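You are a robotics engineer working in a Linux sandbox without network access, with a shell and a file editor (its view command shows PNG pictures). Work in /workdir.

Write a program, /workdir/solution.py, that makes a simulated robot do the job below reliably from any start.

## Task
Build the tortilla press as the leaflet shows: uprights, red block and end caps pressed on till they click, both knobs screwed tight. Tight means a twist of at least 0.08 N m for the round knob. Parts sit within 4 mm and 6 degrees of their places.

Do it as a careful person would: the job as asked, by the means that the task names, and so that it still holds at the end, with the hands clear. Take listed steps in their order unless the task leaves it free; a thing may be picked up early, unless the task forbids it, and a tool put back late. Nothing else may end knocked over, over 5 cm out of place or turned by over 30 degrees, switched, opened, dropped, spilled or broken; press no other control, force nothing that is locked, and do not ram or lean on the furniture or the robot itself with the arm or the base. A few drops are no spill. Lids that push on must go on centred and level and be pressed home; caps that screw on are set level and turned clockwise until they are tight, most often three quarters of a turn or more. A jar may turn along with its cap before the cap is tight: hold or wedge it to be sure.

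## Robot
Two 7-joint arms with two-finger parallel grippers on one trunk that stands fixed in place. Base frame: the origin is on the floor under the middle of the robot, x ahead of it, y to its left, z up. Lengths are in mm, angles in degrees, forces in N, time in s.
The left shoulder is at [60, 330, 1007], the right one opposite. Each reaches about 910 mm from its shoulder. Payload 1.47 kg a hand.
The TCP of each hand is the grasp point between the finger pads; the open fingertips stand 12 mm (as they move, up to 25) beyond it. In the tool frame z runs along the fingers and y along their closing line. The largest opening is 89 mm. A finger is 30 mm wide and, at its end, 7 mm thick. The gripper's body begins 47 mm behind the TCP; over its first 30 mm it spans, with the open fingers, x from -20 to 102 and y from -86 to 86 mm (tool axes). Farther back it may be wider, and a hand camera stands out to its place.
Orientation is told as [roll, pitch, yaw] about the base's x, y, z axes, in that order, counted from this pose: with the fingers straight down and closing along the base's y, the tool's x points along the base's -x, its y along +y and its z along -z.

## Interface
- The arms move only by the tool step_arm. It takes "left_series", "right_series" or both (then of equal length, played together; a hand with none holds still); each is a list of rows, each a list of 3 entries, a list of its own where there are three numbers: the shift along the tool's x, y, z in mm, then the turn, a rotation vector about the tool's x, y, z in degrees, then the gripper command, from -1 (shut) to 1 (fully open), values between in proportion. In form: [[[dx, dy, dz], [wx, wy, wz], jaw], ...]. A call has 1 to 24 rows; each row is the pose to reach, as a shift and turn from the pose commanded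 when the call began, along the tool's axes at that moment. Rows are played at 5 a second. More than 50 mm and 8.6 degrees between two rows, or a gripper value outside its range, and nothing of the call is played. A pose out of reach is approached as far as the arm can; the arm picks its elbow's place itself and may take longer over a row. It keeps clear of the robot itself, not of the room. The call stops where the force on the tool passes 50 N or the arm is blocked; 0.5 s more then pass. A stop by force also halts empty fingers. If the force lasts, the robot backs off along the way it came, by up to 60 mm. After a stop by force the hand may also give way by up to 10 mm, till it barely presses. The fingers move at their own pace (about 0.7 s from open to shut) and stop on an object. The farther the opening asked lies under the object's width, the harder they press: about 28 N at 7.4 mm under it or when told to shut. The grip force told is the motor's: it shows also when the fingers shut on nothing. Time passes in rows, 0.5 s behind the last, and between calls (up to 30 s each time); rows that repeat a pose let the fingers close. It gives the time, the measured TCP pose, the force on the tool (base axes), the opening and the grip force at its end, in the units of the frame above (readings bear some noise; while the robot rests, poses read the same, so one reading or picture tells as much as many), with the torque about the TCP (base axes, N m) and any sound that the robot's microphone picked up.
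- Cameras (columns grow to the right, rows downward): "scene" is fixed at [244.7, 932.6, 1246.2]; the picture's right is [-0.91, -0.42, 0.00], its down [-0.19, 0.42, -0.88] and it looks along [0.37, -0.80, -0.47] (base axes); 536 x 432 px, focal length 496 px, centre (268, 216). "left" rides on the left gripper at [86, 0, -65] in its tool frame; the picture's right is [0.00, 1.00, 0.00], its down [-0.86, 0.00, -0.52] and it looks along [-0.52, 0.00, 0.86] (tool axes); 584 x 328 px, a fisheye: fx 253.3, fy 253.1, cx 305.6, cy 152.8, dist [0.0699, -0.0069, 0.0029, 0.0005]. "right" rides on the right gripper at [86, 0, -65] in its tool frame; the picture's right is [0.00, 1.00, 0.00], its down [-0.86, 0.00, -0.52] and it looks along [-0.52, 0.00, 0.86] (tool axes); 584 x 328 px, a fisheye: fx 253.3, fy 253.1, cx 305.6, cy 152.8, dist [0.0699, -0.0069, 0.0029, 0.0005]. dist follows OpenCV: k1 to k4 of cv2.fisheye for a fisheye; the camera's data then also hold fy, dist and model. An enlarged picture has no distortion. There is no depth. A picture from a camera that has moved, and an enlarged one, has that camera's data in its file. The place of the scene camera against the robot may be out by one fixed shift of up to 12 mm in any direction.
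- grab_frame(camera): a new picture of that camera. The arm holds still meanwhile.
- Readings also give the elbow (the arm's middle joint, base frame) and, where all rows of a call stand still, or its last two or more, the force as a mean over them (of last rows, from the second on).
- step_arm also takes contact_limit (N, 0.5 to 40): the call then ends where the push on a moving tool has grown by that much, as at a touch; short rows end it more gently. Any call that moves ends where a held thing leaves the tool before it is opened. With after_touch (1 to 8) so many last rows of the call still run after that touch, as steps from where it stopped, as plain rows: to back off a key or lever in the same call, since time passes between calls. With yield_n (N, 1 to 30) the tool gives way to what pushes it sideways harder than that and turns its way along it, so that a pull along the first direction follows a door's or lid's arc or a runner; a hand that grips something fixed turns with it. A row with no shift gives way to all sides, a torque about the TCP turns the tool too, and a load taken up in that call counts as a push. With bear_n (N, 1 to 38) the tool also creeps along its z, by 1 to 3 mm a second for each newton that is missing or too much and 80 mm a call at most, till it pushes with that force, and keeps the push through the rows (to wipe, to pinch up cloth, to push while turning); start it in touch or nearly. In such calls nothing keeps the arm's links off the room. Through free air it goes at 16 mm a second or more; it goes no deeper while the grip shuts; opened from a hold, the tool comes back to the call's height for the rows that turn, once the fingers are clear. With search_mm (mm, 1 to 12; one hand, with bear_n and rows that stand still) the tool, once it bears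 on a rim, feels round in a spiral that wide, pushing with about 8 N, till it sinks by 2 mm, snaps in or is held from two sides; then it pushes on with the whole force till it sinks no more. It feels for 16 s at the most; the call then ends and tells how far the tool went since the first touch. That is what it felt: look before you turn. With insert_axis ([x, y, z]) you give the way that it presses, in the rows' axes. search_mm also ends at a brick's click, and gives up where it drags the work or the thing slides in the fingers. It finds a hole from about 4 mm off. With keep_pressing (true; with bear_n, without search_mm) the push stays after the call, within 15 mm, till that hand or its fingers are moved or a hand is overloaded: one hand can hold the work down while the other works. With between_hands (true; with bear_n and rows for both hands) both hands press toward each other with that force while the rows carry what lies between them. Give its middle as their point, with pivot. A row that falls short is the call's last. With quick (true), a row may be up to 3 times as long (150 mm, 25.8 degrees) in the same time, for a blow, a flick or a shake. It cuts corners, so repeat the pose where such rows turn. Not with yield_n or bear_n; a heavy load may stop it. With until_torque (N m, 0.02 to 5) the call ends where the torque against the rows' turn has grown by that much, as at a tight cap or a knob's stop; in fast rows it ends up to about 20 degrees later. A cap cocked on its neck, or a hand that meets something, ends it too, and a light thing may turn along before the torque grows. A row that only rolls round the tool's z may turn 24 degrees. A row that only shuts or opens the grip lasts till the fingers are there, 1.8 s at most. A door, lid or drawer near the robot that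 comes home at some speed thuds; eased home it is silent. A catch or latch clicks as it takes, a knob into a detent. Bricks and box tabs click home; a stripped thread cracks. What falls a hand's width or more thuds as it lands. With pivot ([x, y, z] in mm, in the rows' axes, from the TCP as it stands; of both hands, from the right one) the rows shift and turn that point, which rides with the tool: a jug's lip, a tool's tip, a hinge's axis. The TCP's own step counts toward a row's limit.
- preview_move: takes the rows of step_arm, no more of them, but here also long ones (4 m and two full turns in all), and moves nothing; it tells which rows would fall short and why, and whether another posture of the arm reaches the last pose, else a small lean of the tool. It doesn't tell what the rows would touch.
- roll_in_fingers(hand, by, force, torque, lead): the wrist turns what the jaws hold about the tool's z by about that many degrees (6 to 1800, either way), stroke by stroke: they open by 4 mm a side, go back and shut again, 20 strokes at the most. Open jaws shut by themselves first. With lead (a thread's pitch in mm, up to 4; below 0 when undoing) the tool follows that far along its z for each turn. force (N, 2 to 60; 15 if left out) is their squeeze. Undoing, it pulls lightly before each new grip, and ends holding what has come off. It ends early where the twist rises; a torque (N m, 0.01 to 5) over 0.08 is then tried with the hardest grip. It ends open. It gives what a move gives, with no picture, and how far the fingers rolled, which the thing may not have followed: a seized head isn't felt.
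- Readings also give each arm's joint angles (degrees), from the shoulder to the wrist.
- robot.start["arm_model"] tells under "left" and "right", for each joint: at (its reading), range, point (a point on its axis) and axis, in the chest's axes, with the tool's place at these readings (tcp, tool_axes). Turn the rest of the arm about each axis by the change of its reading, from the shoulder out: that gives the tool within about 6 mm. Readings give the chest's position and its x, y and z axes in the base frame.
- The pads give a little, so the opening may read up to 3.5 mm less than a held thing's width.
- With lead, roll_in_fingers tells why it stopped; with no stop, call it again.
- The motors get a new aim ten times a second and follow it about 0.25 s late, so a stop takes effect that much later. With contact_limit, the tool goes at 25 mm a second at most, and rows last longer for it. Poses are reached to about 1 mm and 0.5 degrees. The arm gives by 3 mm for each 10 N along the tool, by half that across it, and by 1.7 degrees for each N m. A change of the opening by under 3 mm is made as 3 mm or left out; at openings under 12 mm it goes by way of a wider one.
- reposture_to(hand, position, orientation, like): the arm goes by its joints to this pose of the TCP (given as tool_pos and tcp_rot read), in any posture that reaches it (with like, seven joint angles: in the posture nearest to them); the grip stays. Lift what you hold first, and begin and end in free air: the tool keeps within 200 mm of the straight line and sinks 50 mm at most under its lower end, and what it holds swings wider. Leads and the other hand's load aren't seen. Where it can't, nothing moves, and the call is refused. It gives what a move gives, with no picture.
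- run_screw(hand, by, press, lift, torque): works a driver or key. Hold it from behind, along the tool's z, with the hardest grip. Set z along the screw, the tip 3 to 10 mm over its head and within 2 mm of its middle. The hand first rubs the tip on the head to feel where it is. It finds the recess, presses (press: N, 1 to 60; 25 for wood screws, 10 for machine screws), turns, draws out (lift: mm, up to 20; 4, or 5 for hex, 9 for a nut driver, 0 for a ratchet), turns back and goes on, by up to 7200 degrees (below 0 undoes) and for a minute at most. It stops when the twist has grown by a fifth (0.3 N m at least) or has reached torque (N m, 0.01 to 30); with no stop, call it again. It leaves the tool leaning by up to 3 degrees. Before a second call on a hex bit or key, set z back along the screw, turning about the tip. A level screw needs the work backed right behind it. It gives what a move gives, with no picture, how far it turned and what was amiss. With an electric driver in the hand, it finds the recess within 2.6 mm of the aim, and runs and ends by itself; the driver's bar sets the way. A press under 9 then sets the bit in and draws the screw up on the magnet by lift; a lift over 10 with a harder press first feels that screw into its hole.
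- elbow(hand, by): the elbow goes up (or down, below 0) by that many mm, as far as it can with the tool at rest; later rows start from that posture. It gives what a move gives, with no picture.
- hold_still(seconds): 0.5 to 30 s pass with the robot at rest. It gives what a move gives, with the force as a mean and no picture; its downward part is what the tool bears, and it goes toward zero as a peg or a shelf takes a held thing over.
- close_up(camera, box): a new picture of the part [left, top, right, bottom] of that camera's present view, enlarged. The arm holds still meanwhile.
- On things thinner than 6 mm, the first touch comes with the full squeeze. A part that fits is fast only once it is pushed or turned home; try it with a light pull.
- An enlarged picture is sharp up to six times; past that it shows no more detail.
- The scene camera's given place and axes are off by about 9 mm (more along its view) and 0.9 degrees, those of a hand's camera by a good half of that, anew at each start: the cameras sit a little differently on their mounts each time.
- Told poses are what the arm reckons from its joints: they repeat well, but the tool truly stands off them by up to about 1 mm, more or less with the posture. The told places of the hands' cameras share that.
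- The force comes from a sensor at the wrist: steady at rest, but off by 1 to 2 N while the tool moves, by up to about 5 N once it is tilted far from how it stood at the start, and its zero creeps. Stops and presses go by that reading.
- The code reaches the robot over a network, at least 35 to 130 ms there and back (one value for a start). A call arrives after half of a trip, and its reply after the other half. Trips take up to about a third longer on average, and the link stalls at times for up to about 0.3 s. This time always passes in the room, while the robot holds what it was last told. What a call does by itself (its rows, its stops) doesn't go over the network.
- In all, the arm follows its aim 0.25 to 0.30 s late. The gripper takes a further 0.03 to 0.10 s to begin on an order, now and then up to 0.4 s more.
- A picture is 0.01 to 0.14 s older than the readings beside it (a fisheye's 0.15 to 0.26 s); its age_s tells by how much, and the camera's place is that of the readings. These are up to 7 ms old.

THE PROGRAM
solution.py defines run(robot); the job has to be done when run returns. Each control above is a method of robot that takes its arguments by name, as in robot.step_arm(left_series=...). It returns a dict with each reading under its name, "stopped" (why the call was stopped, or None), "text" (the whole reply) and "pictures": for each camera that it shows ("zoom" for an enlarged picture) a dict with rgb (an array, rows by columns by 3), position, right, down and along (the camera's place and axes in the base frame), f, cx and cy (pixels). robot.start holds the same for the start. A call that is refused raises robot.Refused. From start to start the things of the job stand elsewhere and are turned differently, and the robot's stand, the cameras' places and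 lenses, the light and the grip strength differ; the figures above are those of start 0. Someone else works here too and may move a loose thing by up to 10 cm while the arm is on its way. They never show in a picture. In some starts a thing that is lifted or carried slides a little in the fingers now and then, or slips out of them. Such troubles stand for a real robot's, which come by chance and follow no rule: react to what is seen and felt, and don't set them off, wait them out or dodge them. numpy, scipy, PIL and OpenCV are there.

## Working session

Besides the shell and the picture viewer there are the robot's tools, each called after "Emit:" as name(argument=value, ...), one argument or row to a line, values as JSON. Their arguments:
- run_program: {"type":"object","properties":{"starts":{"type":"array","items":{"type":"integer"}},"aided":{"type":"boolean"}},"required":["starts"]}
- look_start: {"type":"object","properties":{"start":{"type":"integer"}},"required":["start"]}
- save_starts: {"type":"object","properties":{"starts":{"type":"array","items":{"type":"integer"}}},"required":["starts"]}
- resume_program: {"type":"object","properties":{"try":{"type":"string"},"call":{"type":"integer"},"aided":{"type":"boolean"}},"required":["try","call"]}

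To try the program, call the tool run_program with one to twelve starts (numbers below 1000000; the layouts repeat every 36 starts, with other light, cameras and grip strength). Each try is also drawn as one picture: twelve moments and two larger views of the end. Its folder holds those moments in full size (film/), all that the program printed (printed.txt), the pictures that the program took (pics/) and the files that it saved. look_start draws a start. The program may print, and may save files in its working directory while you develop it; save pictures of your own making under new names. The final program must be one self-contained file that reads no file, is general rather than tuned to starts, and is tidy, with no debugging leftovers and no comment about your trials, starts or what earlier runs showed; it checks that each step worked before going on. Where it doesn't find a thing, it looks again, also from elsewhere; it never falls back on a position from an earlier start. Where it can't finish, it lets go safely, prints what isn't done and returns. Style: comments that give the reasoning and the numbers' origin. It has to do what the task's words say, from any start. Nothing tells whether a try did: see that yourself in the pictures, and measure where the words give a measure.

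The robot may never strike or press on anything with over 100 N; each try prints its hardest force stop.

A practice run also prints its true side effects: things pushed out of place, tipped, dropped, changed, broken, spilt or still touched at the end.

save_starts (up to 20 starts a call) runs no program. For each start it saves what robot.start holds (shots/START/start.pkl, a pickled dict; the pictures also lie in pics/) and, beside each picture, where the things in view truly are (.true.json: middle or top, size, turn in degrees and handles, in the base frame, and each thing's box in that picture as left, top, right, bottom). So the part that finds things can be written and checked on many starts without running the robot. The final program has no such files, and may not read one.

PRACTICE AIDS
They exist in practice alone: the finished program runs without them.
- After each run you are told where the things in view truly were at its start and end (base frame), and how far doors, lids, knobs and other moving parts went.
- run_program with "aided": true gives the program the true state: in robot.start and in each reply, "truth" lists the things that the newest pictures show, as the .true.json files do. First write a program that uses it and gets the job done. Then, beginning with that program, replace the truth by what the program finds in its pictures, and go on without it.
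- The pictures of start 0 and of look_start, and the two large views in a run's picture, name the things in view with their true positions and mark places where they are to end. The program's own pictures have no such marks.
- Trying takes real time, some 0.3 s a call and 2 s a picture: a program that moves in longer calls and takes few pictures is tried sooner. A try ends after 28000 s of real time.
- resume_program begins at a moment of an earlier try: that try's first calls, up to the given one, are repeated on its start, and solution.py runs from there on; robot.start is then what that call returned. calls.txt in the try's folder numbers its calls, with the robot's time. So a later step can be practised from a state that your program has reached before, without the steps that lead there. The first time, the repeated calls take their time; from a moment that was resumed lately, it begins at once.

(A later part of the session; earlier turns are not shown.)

```bash
cd /workdir && cat src/f_bench.py src/g_plan.py
```

```text
# ----------------------------------------------------------------------------
# The bench: what lies where, and how much room it leaves
# ----------------------------------------------------------------------------
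FAR = 60.0      # room beyond this many mm is of no interest
FLAT_THINGS = (PLATE_BOARD, LEVER_BOARD, CLUTTER)
MARGIN = 12.0   # kept round the bulky parts of the hand, which are modelled roughly


class Thing:
    def __init__(self, shape, T):
        self.shape, self.T = shape, T
        self.seat = None    # its pose in the press frame, once it is mounted
        self.sure = False   # whether it has been seen from near by to lie so

    @property
    def middle(self):
        return apply(self.T, self.shape.middle)


class Bench:
    def __init__(self):
        self.things, self.table = [], 0.0
        self.phantoms = []      # shapes and places that a near look did not bear out

    def every(self, *shapes):
        return [thing for thing in self.things if thing.shape in shapes]

    def loose(self, shape):
        return [thing for thing in self.every(shape) if thing.seat is None]

    @property
    def mounted(self):
        return [thing for thing in self.things if thing.seat is not None]

    @property
    def press(self):
        """The press frame."""
        return self.every(BASE)[0].T

    @press.setter
    def press(self, T):
        for thing in self.mounted:
            thing.T = T @ thing.seat

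    def screens(self, skip, near):
        """The things that may hide something near a point from a camera above."""
        return [(thing.shape, thing.T) for thing in self.things if thing not in skip and thing.shape not in FLAT_THINGS
                and np.linalg.norm(thing.middle - near) < thing.shape.radius + 190]

    def room(self, points, skip=(), table=True):
        """How far each point is from the nearest thing."""
        flat = points.reshape(-1, 3)
        room = flat[:, 2] - self.table if table else np.full(len(flat), 2 * FAR)
        for thing in self.things:
            if thing not in skip:
                corners = apply(thing.T, thing.shape.corners)
                near = np.flatnonzero(((flat > corners.min(0) - 2 * FAR) & (flat < corners.max(0) + 2 * FAR)).all(1))
                room[near] = np.minimum(room[near], thing.shape.distance(apply(inv(thing.T), flat[near])))
        return room.reshape(points.shape[:-1])

    def hand_room(self, arm, tools, opening, skip=(), now=False):
        """The least room round the hand and its wrist, for a stack of tool poses.
        The other hand counts if it is at work, or if the move is to be made now."""
        balls = hand_balls(opening)
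        points = np.concatenate([apply_each(tools, balls[:, :3]), arm.posture(tools)[2][:, None]], 1)
        radii = np.r_[balls[:, 3] + MARGIN * balls[:, 4], WRIST_RADIUS + MARGIN]
        room = self.room(points, skip) - radii
        if now or arm.other.busy:
            for ball in arm.other.balls():
                room = np.minimum(room, np.linalg.norm(points - ball[:3], axis=-1) - ball[3] - radii)
        return np.minimum(room.min(1), FAR)

    def path_room(self, arm, poses):
        """The least room round the hand and what it holds, along a path."""
        tools, skip = np.array(poses), [arm.held]
        room = self.hand_room(arm, tools, max(arm.opening, arm.asked_opening), skip, now=True).min()
        if arm.held:
            outline = apply(arm.in_hand, np.r_[arm.held.shape.corners, arm.held.shape.samples[::3, :3]])
            room = min(room, self.room(apply_each(tools, outline), skip).min())
        return room


def ways(bench, arm, T):
    """Free paths to T: near by, straight there; else up, across and down, as low as leaves 25 mm of room,
    with the hand twisting the short way round or the long one."""
    start = arm.pose
    distance, turning = gap(T, start)
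    straight = line_poses(start, T, 15, 5)
    ends = min(bench.path_room(arm, [start]), bench.path_room(arm, [T]))
    if distance < 160 and turning < 30 and bench.path_room(arm, straight) > min(ends - 1, 20):
        yield line_poses(start, T, 45)
    (twist, swing), (last_twist, last_swing) = twist_and_swing(start[:3, :3]), twist_and_swing(T[:3, :3])
    short = wrap(last_twist - twist)
    # A far move stays 130 mm up, over things that may have been moved or missed.
    lowest = max(start[2, 3], T[2, 3], bench.table + 130 * (distance > 200))
    for by in sorted((short, short - 360 * np.sign(short)), key=lambda by: (abs(arm.roll - by) > 190, abs(by))):
        count = int(max(distance / 40, np.hypot(by, np.linalg.norm(last_swing - swing)) / 7.5) + 1)
        level = [pose(start[:3, 3] + s * (T - start)[:3, 3], hand_rotation(twist + s * by, swing + s * (last_swing - swing)))
                 for s in np.linspace(0, 1, count + 1)]
        for height in lowest + np.arange(0, 330, 30):
            across = [arm.within_reach(shifted(P, (height - P[2, 3]) * Z)) for P in level]
            if bench.path_room(arm, across) > 25:
                yield line_poses(start, across[0], 45)[:-1] + across + line_poses(across[-1], T, 45)
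                break


def unwind(bench, arm, T):
    """Takes the arm by its joints to an easy posture over T. The tool may then sink by 50 mm and stray sideways,
    so this is done well above everything; and in steps, if it would stray too far."""
    def raised(P):
        return arm.within_reach(shifted(P, max(bench.table + 240 - P[2, 3], 0) * Z))

    log("unwind", arm.side, arm.reading("joint angles"), bool(arm.held))  # DEBUG
    easy = arm.angles_for(T)
    if easy is None:
        raise Trouble(f"the {arm.side} arm has no posture for its place")
    arm.move(raised(arm.pose))
    first = arm.reading("joint angles")
    if not arm.reposture(raised(T), easy):
        for angles in np.linspace(first, easy, int(np.abs(easy - first).max() / 45) + 2)[1:]:
            if bench.path_room(arm, [raised(arm.tool_at(angles))]) > 40:
                arm.reposture(raised(arm.tool_at(angles)), angles)


def travel(bench, arm, T, then=None):
    """Takes the tool to T, in a posture that also lets it go on to a further pose, with some turn to spare."""
    further = [] if then is None else [then @ pose(rotation=turn(Z, spare)) for spare in (0, 5, -5)]
    for unwound in (False, True):
        if unwound:
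            unwind(bench, arm, T)
        elif arm.contorted and not arm.held and gap(T, arm.pose)[0] > 160:
            continue
        for poses in ways(bench, arm, T):
            if arm.reaches(poses + further):
                stopped = arm.follow(poses)
                if stopped:
                    raise Trouble(f"the {arm.side} hand was stopped on its way: {stopped}")
                if max(gap(arm.pose, T)) < 6:
                    return
                log("travel: short", gap(arm.pose, T), arm.reading("joint angles"))  # DEBUG
                break
    raise Trouble(f"the {arm.side} hand finds no way to its place")


def park(bench, arm):
    """Takes a hand out to its own side, clear of the other arm's work."""
    place = vec(360, arm.sign * 470, bench.table + 290)
    if np.linalg.norm(arm.pose[:3, 3] - place) > 30:
        options = np.array([pose(place, hand_rotation(twist)) for twist in range(0, 360, 10)])
        travel(bench, arm, options[np.argmin(np.abs(arm.posture(options)[1] - np.clip(arm.roll, -110, 110)))])


# ----------------------------------------------------------------------------
# Choosing a grasp, and a place to lay a part down where one grasp will not do
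# ----------------------------------------------------------------------------
LEAN_LIMIT = 62     # beyond this the wrist comes down to the table
REGRASP_COST = 5    # all costs are about 1 for what is a little awkward
APPROACH = 36.0     # the fingers come and go along their length over this distance


class Grasps:
    """All ways to hold a shape, as tool poses in its frame; [k, t] is way k on its twin t."""

    def __init__(self, shape):
        tools, self.widths, costs, contacts = [], [], [], []
        for axis, width, points in shape.holds:
            tip = tip_reach(width)
            pad = np.array([(x, width / 2 - 1.2, tip - z) for x in np.arange(-13.5, 14, 3) for z in np.arange(1.5, 39, 3)])
            balls = hand_balls(width + 8)
            for point, a, past, side in itertools.product(points, range(0, 360, 15), (-6, -3, 0, 3, 6.5, 12, 18), (1, -1)):
                z = turn(axis, a) @ np.roll(axis, 1)
                G = pose(point + (past - tip) * z, np.array([np.cross(side * axis, z), side * axis, z]).T)
                touching = apply(G, pad[shape.distance(apply(G, pad)) < 0] * (1, 0, 1))
                area = 9 * len(touching)
                if area < 80 or (shape.distance(apply(G, balls[:, :3])) - balls[:, 3] - 4 * balls[:, 4]).min() < 3:
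                    continue
                contact = touching.mean(0)
                # Two pads of 28 N at a friction of 0.5 hold 28 N mm for each mm that the contact spreads.
                spread = np.linalg.norm(touching - contact, axis=1).mean()
                strain = 0.01 * shape.grams * (np.linalg.norm(contact - shape.middle) + 5) / (28 * spread)
                tools.append(G), self.widths.append(width), contacts.append(apply(inv(G), contact))
                costs.append(250 / area + 4 * strain)
        self.tools = np.array(shape.twins)[None] @ np.array(tools)[:, None]
        self.widths, self.costs, self.contacts = np.array(self.widths), np.array(costs), np.array(contacts)


grasps_of = functools.cache(Grasps)


def lean(tools):
    return np.degrees(np.arccos(np.clip(-tools[..., 2, 2], -1, 1)))


def arm_cost(arm, tools, lean_limit=LEAN_LIMIT):
    """Grows as the hand leans, the arm nears its full length or folds up, and the last joint nears its stop."""
    stretch, roll, wrist = arm.posture(tools)
    cost = (lean(tools) / 45) ** 2 + (np.maximum(stretch - 0.86, 0) / 0.06) ** 2 + (np.maximum(0.5 - stretch, 0) / 0.1) ** 2
    cost += (np.maximum(np.abs(roll) - 120, 0) / 40) ** 2
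    cost += (np.maximum(-arm.sign * wrist[..., 1] - 0.5 * (wrist[..., 0] - 250), 0) / 80) ** 2     # across the trunk
    # A leaning hand can trade the last joint against the elbow; an upright one cannot.
    wound = (np.abs(roll) > 163) & (lean(tools) < 35)
    return np.where((lean(tools) > lean_limit) | (stretch > 0.965) | (stretch < 0.36) | wound, np.inf, cost)


def hand_cost(bench, arm, tools, widths, play, thing, lean_limit=LEAN_LIMIT, way_in=None):
    """The cost of each tool pose with the fingers open by play round the thing, and of getting there
    along the fingers. The thing itself is left out; with way_in, the shut hand also comes that way."""
    cost = arm_cost(arm, tools, lean_limit)
    for width in np.unique(widths):
        room = np.full(len(tools), FAR)
        moves = [(width, 0 * Z, 0), (width + play, 0 * Z, 0), (width + play, 0 * Z, APPROACH / 2), (width + play, 0 * Z, APPROACH)]
        for opening, offset, back in moves + ([] if way_in is None else [(width, -way_in, 0)]):
            left = np.flatnonzero((widths == width) & np.isfinite(cost) & (room > 1.5))
            if len(left):
                there = pose(offset) @ tools[left] @ pose((0, 0, -back))
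                room[left] = np.minimum(room[left], bench.hand_room(arm, there, opening, [thing]))
        cost += np.where(widths != width, 0, np.where(room > 1.5, 2.5 / np.maximum(room, 1), np.inf))
    return cost


class Goal:
    """A pose for a part, the way in which it gets there, how far the hand may lean there,
    and the point of the part that the hand's camera should see meanwhile."""

    def __init__(self, T, way_in=-20 * Z, lean_limit=LEAN_LIMIT, watch=None):
        self.T, self.way_in, self.lean_limit, self.watch = T, way_in, lean_limit, watch

    def costs(self, bench, arm, thing, tools, widths):
        """For tool poses in the part's frame, with a last axis for its twins."""
        stack, widths = (self.T @ tools).reshape(-1, 4, 4), np.repeat(widths, tools.shape[-3])
        cost = hand_cost(bench, arm, stack, widths, RELEASE_PLAY, thing, self.lean_limit, self.way_in)
        if self.watch is not None:
            sight = np.einsum("nji,nj->ni", stack[:, :3, :3], apply(self.T, self.watch) - stack[:, :3, 3]) - CAMERA_MOUNT[:3, 3]
            off_axis = np.abs(np.degrees(np.arctan2(-sight[:, 0], sight[:, 2])) - 36)     # it sees from 0 to 70 degrees
            cost += (np.maximum(off_axis - 28, 0) / 5) ** 2
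        return cost.reshape(tools.shape[:-2])


RELEASE_PLAY = 9


def resting(shape, up, yaw, spot):
    """The pose of a shape that lies on a spot with its direction up pointing upward."""
    R = turn(Z, yaw) @ aligning(up, Z)
    return pose(np.r_[spot[:2] - (R @ shape.middle)[:2], spot[2] - (shape.corners @ R.T)[:, 2].min()], R)


def free_spot(bench, thing):
    """The roomiest flat place for a part, on the base's disc, a board or the table between them."""
    spots = [bench.press[:3, 3]]
    for board in bench.every(PLATE_BOARD, LEVER_BOARD):
        inset = min(thing.shape.radius, 70) + 5
        spots += [apply(board.T, (x, y, 0)) for x in np.linspace(inset - 165, 165 - inset, 9)
                  for y in np.linspace(inset - 120, 120 - inset, 7)]
    spots = np.array(spots)
    flats = bench.every(PLATE_BOARD, LEVER_BOARD, BASE)
    room = bench.room(spots + 15 * Z, flats + [thing], table=False) - thing.shape.radius
    for board in flats:
        for low, high in board.shape.boxes[1:]:
            room = np.minimum(room, np.linalg.norm(spots - apply(board.T, (low + high) / 2), axis=1) - 25 - thing.shape.radius)
    # Both the part's own side and a point 540 mm ahead, where a hand can lean every way, are near.
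    handy = vec(540, np.clip(thing.middle[1], -330, 330), 0)
    return spots[np.argmax(np.minimum(room, 60) - 0.15 * np.linalg.norm((spots - handy)[:, :2], axis=1))]


def stopovers(bench, thing):
    spot = free_spot(bench, thing)
    return [Goal(resting(thing.shape, up, yaw, spot)) for up in thing.shape.rests
            for yaw in (range(0, 360, 30) if abs(up[2]) < 1 or len(thing.shape.twins) < 24 else [0])]


def pick_options(bench, arm, thing, skew):
    """For each way to hold the thing: the cost of taking it so, the tool pose and the opening to come with.
    skew turns the hand out of true, about the vertical and about the level line along the pads;
    the shutting fingers then turn the part, which lets the arm reach a part that lies across, far away."""
    grasps = grasps_of(thing.shape)
    count, twins = grasps.tools.shape[:2]
    tools, widths = (thing.T @ grasps.tools).reshape(-1, 4, 4), np.repeat(grasps.widths, twins)
    plays = [(16, 0), (9, 1.5)]
    if any(skew):
        contacts = np.einsum("nij,nj->ni", tools[:, :3, :3], np.repeat(grasps.contacts, twins, 0)) + tools[:, :3, 3]
        R = turn(Z, skew[0]) @ turn(unit(np.cross(Z, tools[:, :3, 1])), skew[1])
        tools[:, :3, 3] = contacts + np.einsum("nij,nj->ni", R, tools[:, :3, 3] - contacts)
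        tools[:, :3, :3] = R @ tools[:, :3, :3]
        plays = [(14 + 0.75 * abs(skew[0]) + 0.3 * abs(skew[1]), 2 + 0.1 * abs(skew[0]) + 0.2 * abs(skew[1]))]
    costs = np.array([hand_cost(bench, arm, tools, widths, play, thing) + extra for play, extra in plays])
    best = costs.min(0).reshape(count, twins).argmin(1) + twins * np.arange(count)
    openings = widths + np.array(plays)[costs.argmin(0), 0]
    return costs.min(0)[best] + grasps.costs, tools[best], openings[best], grasps.tools.reshape(-1, 4, 4)[best]


class Plan:
    def __init__(self, cost, arm, thing, tool, opening, grasp, width, goal):
        self.cost, self.arm, self.thing, self.opening, self.width, self.goal = cost, arm, thing, opening, width, goal
        self.tool = inv(thing.T) @ tool     # where the tool goes, in the part's frame
        self.in_hand = inv(grasp)           # where the part then is, in the tool frame


def plan_move(bench, arms, things, goal, shun=()):
    """The cheapest first move of one of the things toward the goal, with up to two stopovers; or None.
    shun: tool poses that have failed."""
    grasps = grasps_of(things[0].shape)
    picks = functools.cache(functools.partial(pick_options, bench))

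    def place_costs(place, thing):
        return np.array([place.costs(bench, arm, thing, grasps.tools, grasps.widths).min(1) for arm in arms])

    def cheapest(things, targets, skews):
        plans = []
        for thing, (a, arm), skew in itertools.product(things, enumerate(arms), skews):
            cost, tools, openings, holds = picks(arm, thing, skew)
            for failed in shun:     # a trace over 2.9 is a turn of under 18 degrees
                cost = cost + 6 * (np.einsum("nij,ij->n", tools[:, :3, :3], failed[:3, :3]) > 2.9)
            for place, costs, rest in targets:
                k = np.argmin(cost + costs[a])
                plans.append(Plan(cost[k] + costs[a, k] + rest, arm, thing, tools[k], openings[k], holds[k], grasps.widths[k], place))
        return min(plans, key=lambda plan: plan.cost)

    direct = (goal, place_costs(goal, None), 0)
    plan = cheapest(things, [direct], [(0, 0)])
    if plan.cost > REGRASP_COST + 4:
        thing = min(things, key=lambda thing: (min(picks(arm, thing, (0, 0))[0].min() for arm in arms), thing.middle[0]))
        places = stopovers(bench, thing)
        costs = np.array([place_costs(place, thing) for place in places])
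        rest = (costs + direct[1] + grasps.costs).min((1, 2)) + REGRASP_COST
        hops = np.array([(costs + c + grasps.costs).min((1, 2)) for c in costs]) + REGRASP_COST
        targets = [direct, *zip(places, costs, np.minimum(rest, (hops + rest).min(1)))]
        plan = min(plan, cheapest([thing], targets, [(0, 0)]), key=lambda plan: plan.cost)
        if not np.isfinite(plan.cost) or arm_cost(plan.arm, plan.thing.T @ plan.tool) > 4:
            skews = list(itertools.product((0, -12, 12, -24, 24), (0, -10, 10)))
            plan = min(plan, cheapest([thing], targets, skews), key=lambda plan: plan.cost)
    return plan if np.isfinite(plan.cost) else None
```

```bash
cd /workdir && cat src/i_hands.py
```

```text
# ----------------------------------------------------------------------------
# Looking about
# ----------------------------------------------------------------------------
class Eyes:
    """Looks for things with the hands' cameras, and keeps the bench up to date."""

    def __init__(self, link, bench):
        self.link, self.bench, self.arms = link, bench, link.arms
        self.centre = None      # where the base was found; the kit is laid out round it

    def go(self, arm, T, then=None):
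        """Travels to T, with the other hand out of the way unless it is at work."""
        other = arm.other
        near = min(np.linalg.norm((other.pose - P)[:2, 3]) for P in (T, arm.pose, (T + arm.pose) / 2))
        if near < 420 and not other.held and not other.busy:
            park(self.bench, other)
        travel(self.bench, arm, T, then)

    def viewpoint(self, arm, point, distance, bearing=None, slant=25):
        """A tool pose from which the camera sees a point from that far, slant degrees off the vertical,
        and if it can, from the given bearing. Returns its cost too."""
        options = []
        for twist, tilt in itertools.product(range(0, 360, 15), (-30, -15, 0, 15, 30)):
            # The camera sees from 5 to 42 degrees off the fingers' line, with the picture's middle at 31.
            R, slope = turn(Z, twist) @ turn(Y, -tilt) @ DOWN, np.clip(slant, tilt + 5, tilt + 42)
            eye = point + distance * turn(Z, twist) @ turn(Y, -slope) @ Z
            cost = abs(slope - slant) / 8 + ((slope - tilt - 25) / 20) ** 2 + gap(pose(rotation=R), arm.pose)[1] / 180
            if bearing is not None:
                cost += (wrap(twist + 180 - bearing) / 30) ** 2
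            options.append((cost, pose(eye - R @ CAMERA_MOUNT[:3, 3], R)))
        tools = np.array([T for _, T in options])
        costs = vec(*(cost for cost, _ in options)) + arm_cost(arm, tools)
        costs[self.bench.hand_room(arm, tools, FULL_OPENING) < 15] = np.inf
        return costs.min(), tools[costs.argmin()]

    def look_from(self, arm, point, radius, distance, bearing=None, slant=25):
        cost, T = self.viewpoint(arm, point, distance, bearing, slant)
        if not np.isfinite(cost):
            raise Trouble(f"the {arm.side} camera cannot get a view")
        arm.asked_opening = FULL_OPENING
        self.go(arm, T)
        return arm.look(point, radius)

    def look_at(self, point, radius, distance, bearing=None, slant=25):
        """The same, with the free hand that is better placed."""
        free = [arm for arm in self.arms if not arm.held and not arm.busy]
        arm = min(free, key=lambda arm: self.viewpoint(arm, point, distance, bearing, slant)[0] + gap(arm.pose, pose(point))[0] / 250)
        return self.look_from(arm, point, radius, distance, bearing, slant)

    def find_base(self):
        """Looks from where the hands stand, and if need be from other places at that height."""
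        for shift in ((0, 0), (60, -120), (-40, 240), (100, -120)):
            results = []
            for arm in self.arms:
                if any(shift):
                    arm.move(arm.within_reach(shifted(arm.pose, (shift[0], arm.sign * shift[1], 0))))
                results.append(base_in(arm.look(apply(arm.pose @ CAMERA_MOUNT, 300 * Z), 270)))
            quality, T = max(results, key=lambda result: result[0])
            if quality > 0.55:
                base = Thing(BASE, pose(T[:3, 3], turn(Z, heading(T[:3, 0]))))
                base.seat, self.centre, self.bench.table = np.eye(4), T[:3, 3], T[2, 3] - BASE_HEIGHT
                self.bench.things.append(base)
                return
        raise Trouble("the base is nowhere to be seen")

    def calibrate(self, arm):
        """Finds how the camera truly sits on the hand, from views of the base with the hand turned and tilted."""
        bench, middle = self.bench, self.bench.press[:3, 3]
        toward = heading(arm.shoulder - middle)
        views = [self.look_from(arm, middle, 175, distance, toward + arm.sign * bearing, slant)
                 for distance, bearing, slant in ((320, 50, 20), (270, 70, 60), (300, 140, 25), (320, 215, 0))]
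        results = []
        for half_turn in (0, 180):      # its ends differ only in the spacing of the mortises
            arm.mount_error = np.eye(4)
            T, score = fit(alone(BASE), bench.press @ pose(rotation=turn(Z, half_turn)), views, (20, 20, 10, 0.1, 0.1, 5),
                           (20, 10, 5, 2.5, 1.5), calibrate=True)
            results.append((score, T, arm.mount_error))
        score, T, arm.mount_error = max(results, key=lambda result: result[0])
        log("calibrate", arm.side, pp(T), [round(r[0], 2) for r in results], np.round(difference(arm.mount_error, np.eye(4)), 2).tolist())  # DEBUG
        if score < 0.5:
            raise Trouble(f"the {arm.side} camera's pictures of the base do not agree")
        bench.press, bench.table = T, T[2, 3] - BASE_HEIGHT
        white = np.median([sample(view.blurred(3), view.project(T[None, None, :3, 3]))[0, 0] for view in views], 0)
        arm.white = white / white.mean()

    def scan(self, spots, slant=0):
        """A chart from pictures of these spots on the table, 480 mm wide each."""
        spots = np.array([(x, y, self.bench.table + 10) for x, y in spots])
        views = [self.look_at(spot, 240, 340, 0 if slant == 0 else 180, slant) for spot in spots]
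        return Chart(views, spots.min(0) - 240, spots.max(0) + (330, 240, 0), self.bench.table + 20)

    def survey(self):
        """Finds the kit and what else stands about. The parts lie up to 530 mm to either side of the base."""
        ring = ((-70, 220), (-70, 440), (130, 440), (130, 220))
        chart = self.scan([self.centre[:2] + (x, side * y) for side in (1, -1) for x, y in ring])
        find_furniture(self.bench, chart)
        for shape, count in KIT.items():
            search(self.bench, chart, shape, count, self.bench.table + vec(0, 5, 10))
        find_clutter(self.bench, chart)
        overlay("survey a", chart.views[:4], [(t.shape, t.T) for t in self.bench.things])  # DEBUG
        overlay("survey b", chart.views[4:], [(t.shape, t.T) for t in self.bench.things])  # DEBUG

    def floors(self, near):
        """The heights that a part may lie on there: table, board, half on each, base and plate."""
        on_press = np.linalg.norm(near[:2] - self.bench.press[:2, 3]) < 300
        return self.bench.table + vec(0, 5, 10, BASE_HEIGHT, BASE_HEIGHT + 14)[:5 if on_press else 3]

    def inspect(self, thing):
        """Looks at a thing from near by, from as many sides as it takes to be sure how it lies."""
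        shape, views, quality = thing.shape, [], 0
        middle = np.r_[thing.middle[:2], min(thing.middle[2], self.bench.table + 60)]
        reach = shape.radius + 30
        for bearing in (215, 140, 285, 70, 0):
            views.append(self.look_at(middle, reach, 130 + 0.9 * shape.radius, bearing, 38))
            if len(views) < 2:
                continue
            chart = Chart(views, middle - reach, middle + reach, middle[2])
            results = [settle(self.bench, thing, thing.T, views)] + candidates(self.bench, chart, thing, 1, self.floors(middle))
            quality, T = max(results, key=lambda result: result[0])
            # Only its hole tells one end of an upright or a cap from the other.
            spots = np.concatenate([shape.seen_spots(apply(inv(T), view.camera[:3, 3])) for view in views])
            told = shape not in (CHEEK, POST, CAP) or COLOURS.index("hole") in spots[:, 3]
            if (quality > SURE and told) or (quality < LIKELY and len(views) > 2):
                break
        log("inspect", shape.name, len(views), quality, pp(T), gap(T, thing.T))  # DEBUG
        overlay("inspect " + shape.name, views, [(shape, T)], 0.5)  # DEBUG
        if quality > LIKELY + 0.05:
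            thing.T, thing.sure = T, True

    def hunt(self, shape, near):
        """Searches for a missing part round a place, then all over the table from other places than before."""
        areas = [[near[:2] + (x, y) for x, y in ((-40, 70), (60, -70))]] if near is not None else []
        areas += [[self.centre[:2] + (x, y) for y in ys for x in (-110, 110)] for ys in ((-110, 110), (330, 560), (-330, -560))]
        count = len(self.bench.every(shape))
        for slant, spots in itertools.product((0, 25), areas):
            search(self.bench, self.scan(spots, slant), shape, KIT[shape] - count, self.floors(np.mean(spots, 0)))
            if len(self.bench.every(shape)) > count:
                return
        self.bench.phantoms.clear()
        raise Trouble(f"a {shape.name} is nowhere to be seen")

    def make_sure(self, shape):
        """Sees to it that all loose parts of a shape are known, and how they lie."""
        bench = self.bench
        for _ in range(8):
            doubtful = [thing for thing in bench.loose(shape) if not thing.sure]
            if doubtful:
                self.inspect(doubtful[0])
                if not doubtful[0].sure:
                    bench.things.remove(doubtful[0])
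                    bench.phantoms.append((shape, doubtful[0].middle))
                    self.hunt(shape, doubtful[0].middle)
            elif len(bench.every(shape)) < KIT[shape]:
                self.hunt(shape, None)
            else:
                return
        raise Trouble(f"a {shape.name} cannot be made out")

    def fit_press(self, views, spread=(2, 2, 1, 0.2, 0.2, 0.7), spans=(4, 2, 1.2)):
        """Measures where the press stands, as this camera sees it from here."""
        mounted = self.bench.mounted
        members = [(thing.shape, thing.seat) for thing in mounted]
        level = pose(self.bench.press[:3, 3], turn(Z, heading(self.bench.press[:3, 0])))
        T, score = fit(members, level, views, spread, spans, self.bench.screens(mounted + [view.arm.held for view in views], level[:3, 3]))
        log("  press", difference(T, self.bench.press), score)  # DEBUG
        if score > 0.25:
            self.bench.press = T
        return score


# ----------------------------------------------------------------------------
# Picking up, putting down and pressing
# ----------------------------------------------------------------------------
class Hands(Eyes):
    def fit_held(self, arm, views):
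        """Measures how the part sits in the fingers. It can slide between the pads and turn about their line."""
        views = [view.from_tool() for view in views]
        T, score = fit(alone(arm.held.shape), arm.in_hand, views, (3, 1, 3, 0.7, 5, 0.7), (5, 2.5, 1.2))
        log("  held", difference(T, arm.in_hand), score)  # DEBUG
        overlay("held " + arm.held.shape.name, views, [(arm.held.shape, T)])  # DEBUG
        arm.in_hand = T
        return score

    def pick(self, plan):
        arm, thing = plan.arm, plan.thing
        back = pose((0, 0, -APPROACH))
        size = thing.shape.radius + 20
        # Two looks on the way in, a good 30 degrees apart, fix its place to some tenths of a mm.
        ready = thing.T @ plan.tool @ back
        arm.asked_opening = FULL_OPENING
        aside = [arm.within_reach(shifted(ready @ pose((x, 0, -20)), 65 * Z)) for x in (-60, -30, 0)]
        self.go(arm, aside[np.argmax(np.minimum(self.bench.hand_room(arm, np.array(aside), FULL_OPENING), 20))], thing.T @ plan.tool)
        views = [arm.look(thing.middle, size)]
        arm.asked_opening = plan.opening
        travel(self.bench, arm, ready)
        views.append(arm.look(thing.middle, size))
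        quality, T = judge(self.bench, thing, thing.T, views, (3, 3, 2, 3, 3, 3), (5, 2.5, 1.5))
        log("  pick fit", quality, difference(T, thing.T))  # DEBUG
        overlay("pick " + thing.shape.name, views, [(thing.shape, T)], 0.6)  # DEBUG
        if quality < LIKELY or gap(T, thing.T)[0] > 6:
            raise Trouble(f"the {thing.shape.name} is not where it was")
        thing.T = T
        tool = T @ plan.tool
        arm.follow(line_poses(arm.pose, tool @ pose((0, 0, -14)), 12))
        if arm.move(tool, 3, contact_limit=7):
            log("  touched at", difference(arm.pose, tool), arm.force)  # DEBUG
            if gap(arm.pose, tool)[0] > 4:
                arm.move(tool @ back)
                raise Trouble(f"the fingers met something on the way to the {thing.shape.name}")
            arm.shift(1.5 * Z)
        there = arm.pose
        arm.grip(0)
        log("  grip", arm.opening, plan.width, difference(there, tool))  # DEBUG
        if not -4.5 < arm.opening - plan.width < 2:
            arm.grip(plan.opening)
            arm.move(tool @ back)
            raise Trouble(f"the fingers did not close on the {thing.shape.name}")
        # The pads centre and square the part; along them it stays where it lay.
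        miss = (inv(tool) @ there)[:3, 3] * (1, 0, 1)
        arm.held, arm.in_hand, arm.width = thing, shifted(plan.in_hand, -miss), arm.opening
        arm.follow(line_poses(arm.pose, shifted(arm.pose, 12 * Z), 6) + [shifted(arm.pose, 40 * Z)])

    def let_go(self, arm, play=RELEASE_PLAY):
        thing = arm.held
        thing.T, arm.held = arm.pose @ arm.in_hand, None
        arm.grip(arm.width + play + 1.5)
        arm.move(arm.pose @ pose((0, 0, -APPROACH)), 12)

    def best_twin(self, arm, goal):
        """Of the poses in which the held part looks the same at its goal, the one that suits the hand."""
        twins = np.array(arm.held.shape.twins)
        slack = Goal(goal.T, goal.way_in, goal.lean_limit + 15)
        costs = slack.costs(self.bench, arm, arm.held, (twins @ inv(arm.in_hand))[None], [arm.width])[0]
        tools = goal.T @ twins @ inv(arm.in_hand)
        turning = [gap(T, arm.pose)[1] / 200 for T in tools]
        return twins[np.argmin(np.minimum(costs, 50 + np.minimum(arm_cost(arm, tools), 50)) + turning)]

    def put_down(self, arm, goal):
        T = goal.T @ self.best_twin(arm, goal)
        self.go(arm, shifted(T @ inv(arm.in_hand), 25 * Z), T @ inv(arm.in_hand))
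        self.fit_held(arm, [arm.look(apply(arm.pose @ arm.in_hand, arm.held.shape.middle), arm.held.shape.radius + 10)])
        tool = T @ inv(arm.in_hand)
        arm.move(shifted(tool, 5 * Z), 10)
        arm.move(shifted(tool, -4 * Z), 0.7, contact_limit=2.5)
        log("  put down", difference(arm.pose, tool), arm.force)  # DEBUG
        thing = arm.held
        self.let_go(arm)
        thing.T = T

    def take(self, shape, goal):
        """Gets a part of this shape into a hand, so that it can go to the goal. Returns the arm."""
        shun = []
        for _ in range(8):
            self.make_sure(shape)
            plan = plan_move(self.bench, self.arms, self.bench.loose(shape), goal, shun)
            if plan is None:
                raise Trouble(f"no hand can take the {shape.name}")
            log("plan", shape.name, plan.arm.side, plan.cost, pp(plan.thing.T @ plan.tool), plan.opening, plan.goal is goal or pp(plan.goal.T))  # DEBUG
            try:
                self.pick(plan)
                if plan.goal is goal:
                    return plan.arm
                self.put_down(plan.arm, plan.goal)
            except Trouble as trouble:
                log("TROUBLE", trouble)  # DEBUG
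                if plan.arm.held:
                    raise
                shun.append(plan.thing.T @ plan.tool)
            plan.thing.sure = False
        raise Trouble(f"the {shape.name} cannot be taken as needed")

    def line_up(self, arm, seat, goal, spot, radius):
        """Brings the held part to the start of its way in, and measures part and press there in the same pictures,
        so that the errors of camera and arm cancel. Returns the tool's pose for the part at its seat."""
        seat = seat @ self.best_twin(arm, goal)

        def tool():
            return self.bench.press @ seat @ inv(arm.in_hand)

        views = []
        for above in (45, 0, 0):
            start = shifted(tool(), above * Z - goal.way_in)
            self.go(arm, arm.within_reach(start) if above else start, tool())
            views.append(arm.look(apply(self.bench.press, spot) + (above * Z - goal.way_in) / 4, radius))
            before = tool()
            self.fit_held(arm, views[-1:])
            self.fit_press(views)
            if not above and max(gap(tool(), before)) < 2:
                break
        overlay("line up", views, [(t.shape, t.T) for t in self.bench.mounted] + [(arm.held.shape, arm.pose @ arm.in_hand)])  # DEBUG
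        return tool()

    def advance(self, arm, tool, way, stops, limit):
        """Goes toward a tool pose along a unit vector, halting so many mm short of it, till the push has grown by
        limit. The arm is off by about 0.5 mm anew after each move, so only half of each error is put right.
        Returns how many mm are left."""
        for short in stops:
            error = difference(arm.pose, tool)
            error[:3] -= (error[:3] @ way) * way
            stopped = arm.move(nudged(shifted(tool, -short * way), error / 2), 1.2, contact_limit=limit)
            log("   advance", short, difference(arm.pose, tool), arm.force, bool(stopped))  # DEBUG
            if stopped:
                break
        return (tool[:3, 3] - arm.pose[:3, 3]) @ way

    def feel_in(self, arm, tool, way):
        """Lets the held part feel round for the hole on whose rim it has landed."""
        reply = arm.stay(3, bear_n=9, search_mm=3, insert_axis=(arm.pose[:3, :3].T @ way).tolist())
        log("   feel in", reply["stopped"], difference(arm.pose, tool), arm.force)  # DEBUG
        arm.check_hold()
        return (tool[:3, 3] - arm.pose[:3, 3]) @ way

    def press_home(self, top):
        """Presses with shut fingertips on a point of the press, given in its frame, till it clicks."""
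        bench, clicks = self.bench, self.link.clicks
        tools = np.array([bench.press @ pose(top + tip_reach(0) * Z, hand_rotation(twist)) for twist in (0, 180)])
        costs = [np.minimum(arm_cost(arm, tools), 99) + [max(gap(T, arm.pose)) / 100 for T in tools] for arm in self.arms]
        a, k = np.unravel_index(np.argmin(costs), (2, 2))
        arm, tool = self.arms[a], tools[k]
        arm.asked_opening = 0
        self.go(arm, shifted(tool, 28 * Z), tool)
        if self.advance(arm, tool, -Z, (12, -4), 4) < 14:
            for force in (14, 26, 38):      # push fits take up to about 35 N
                if self.link.clicks == clicks:
                    arm.stay(5, bear_n=force)
                    log("   bear", force, difference(arm.pose, tool), arm.force, self.link.clicks - clicks)  # DEBUG
        arm.move(shifted(tool, 35 * Z))

    def measure(self, thing, spot, radius, bearings):
        """Looks at a part on the press from the given sides of it. Returns the part's pose in the press frame."""
        bench = self.bench
        views = [self.look_at(apply(bench.press, spot), radius, 120 + radius, heading(bench.press[:3, 0]) + bearing, 35)
                 for bearing in bearings]
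        self.fit_press(views)
        quality, T = judge(bench, thing, thing.T, views, (3, 3, 3, 2, 2, 2), (5, 2.5, 1.2))
        log("  measure", thing.shape.name, quality, pp(inv(bench.press) @ T))  # DEBUG
        overlay("measure", views, [(t.shape, t.T) for t in bench.mounted] + [(thing.shape, T)])  # DEBUG
        if quality < LIKELY:
            raise Trouble(f"the {thing.shape.name} is not where it was put")
        thing.T = T
        return inv(bench.press) @ T
```

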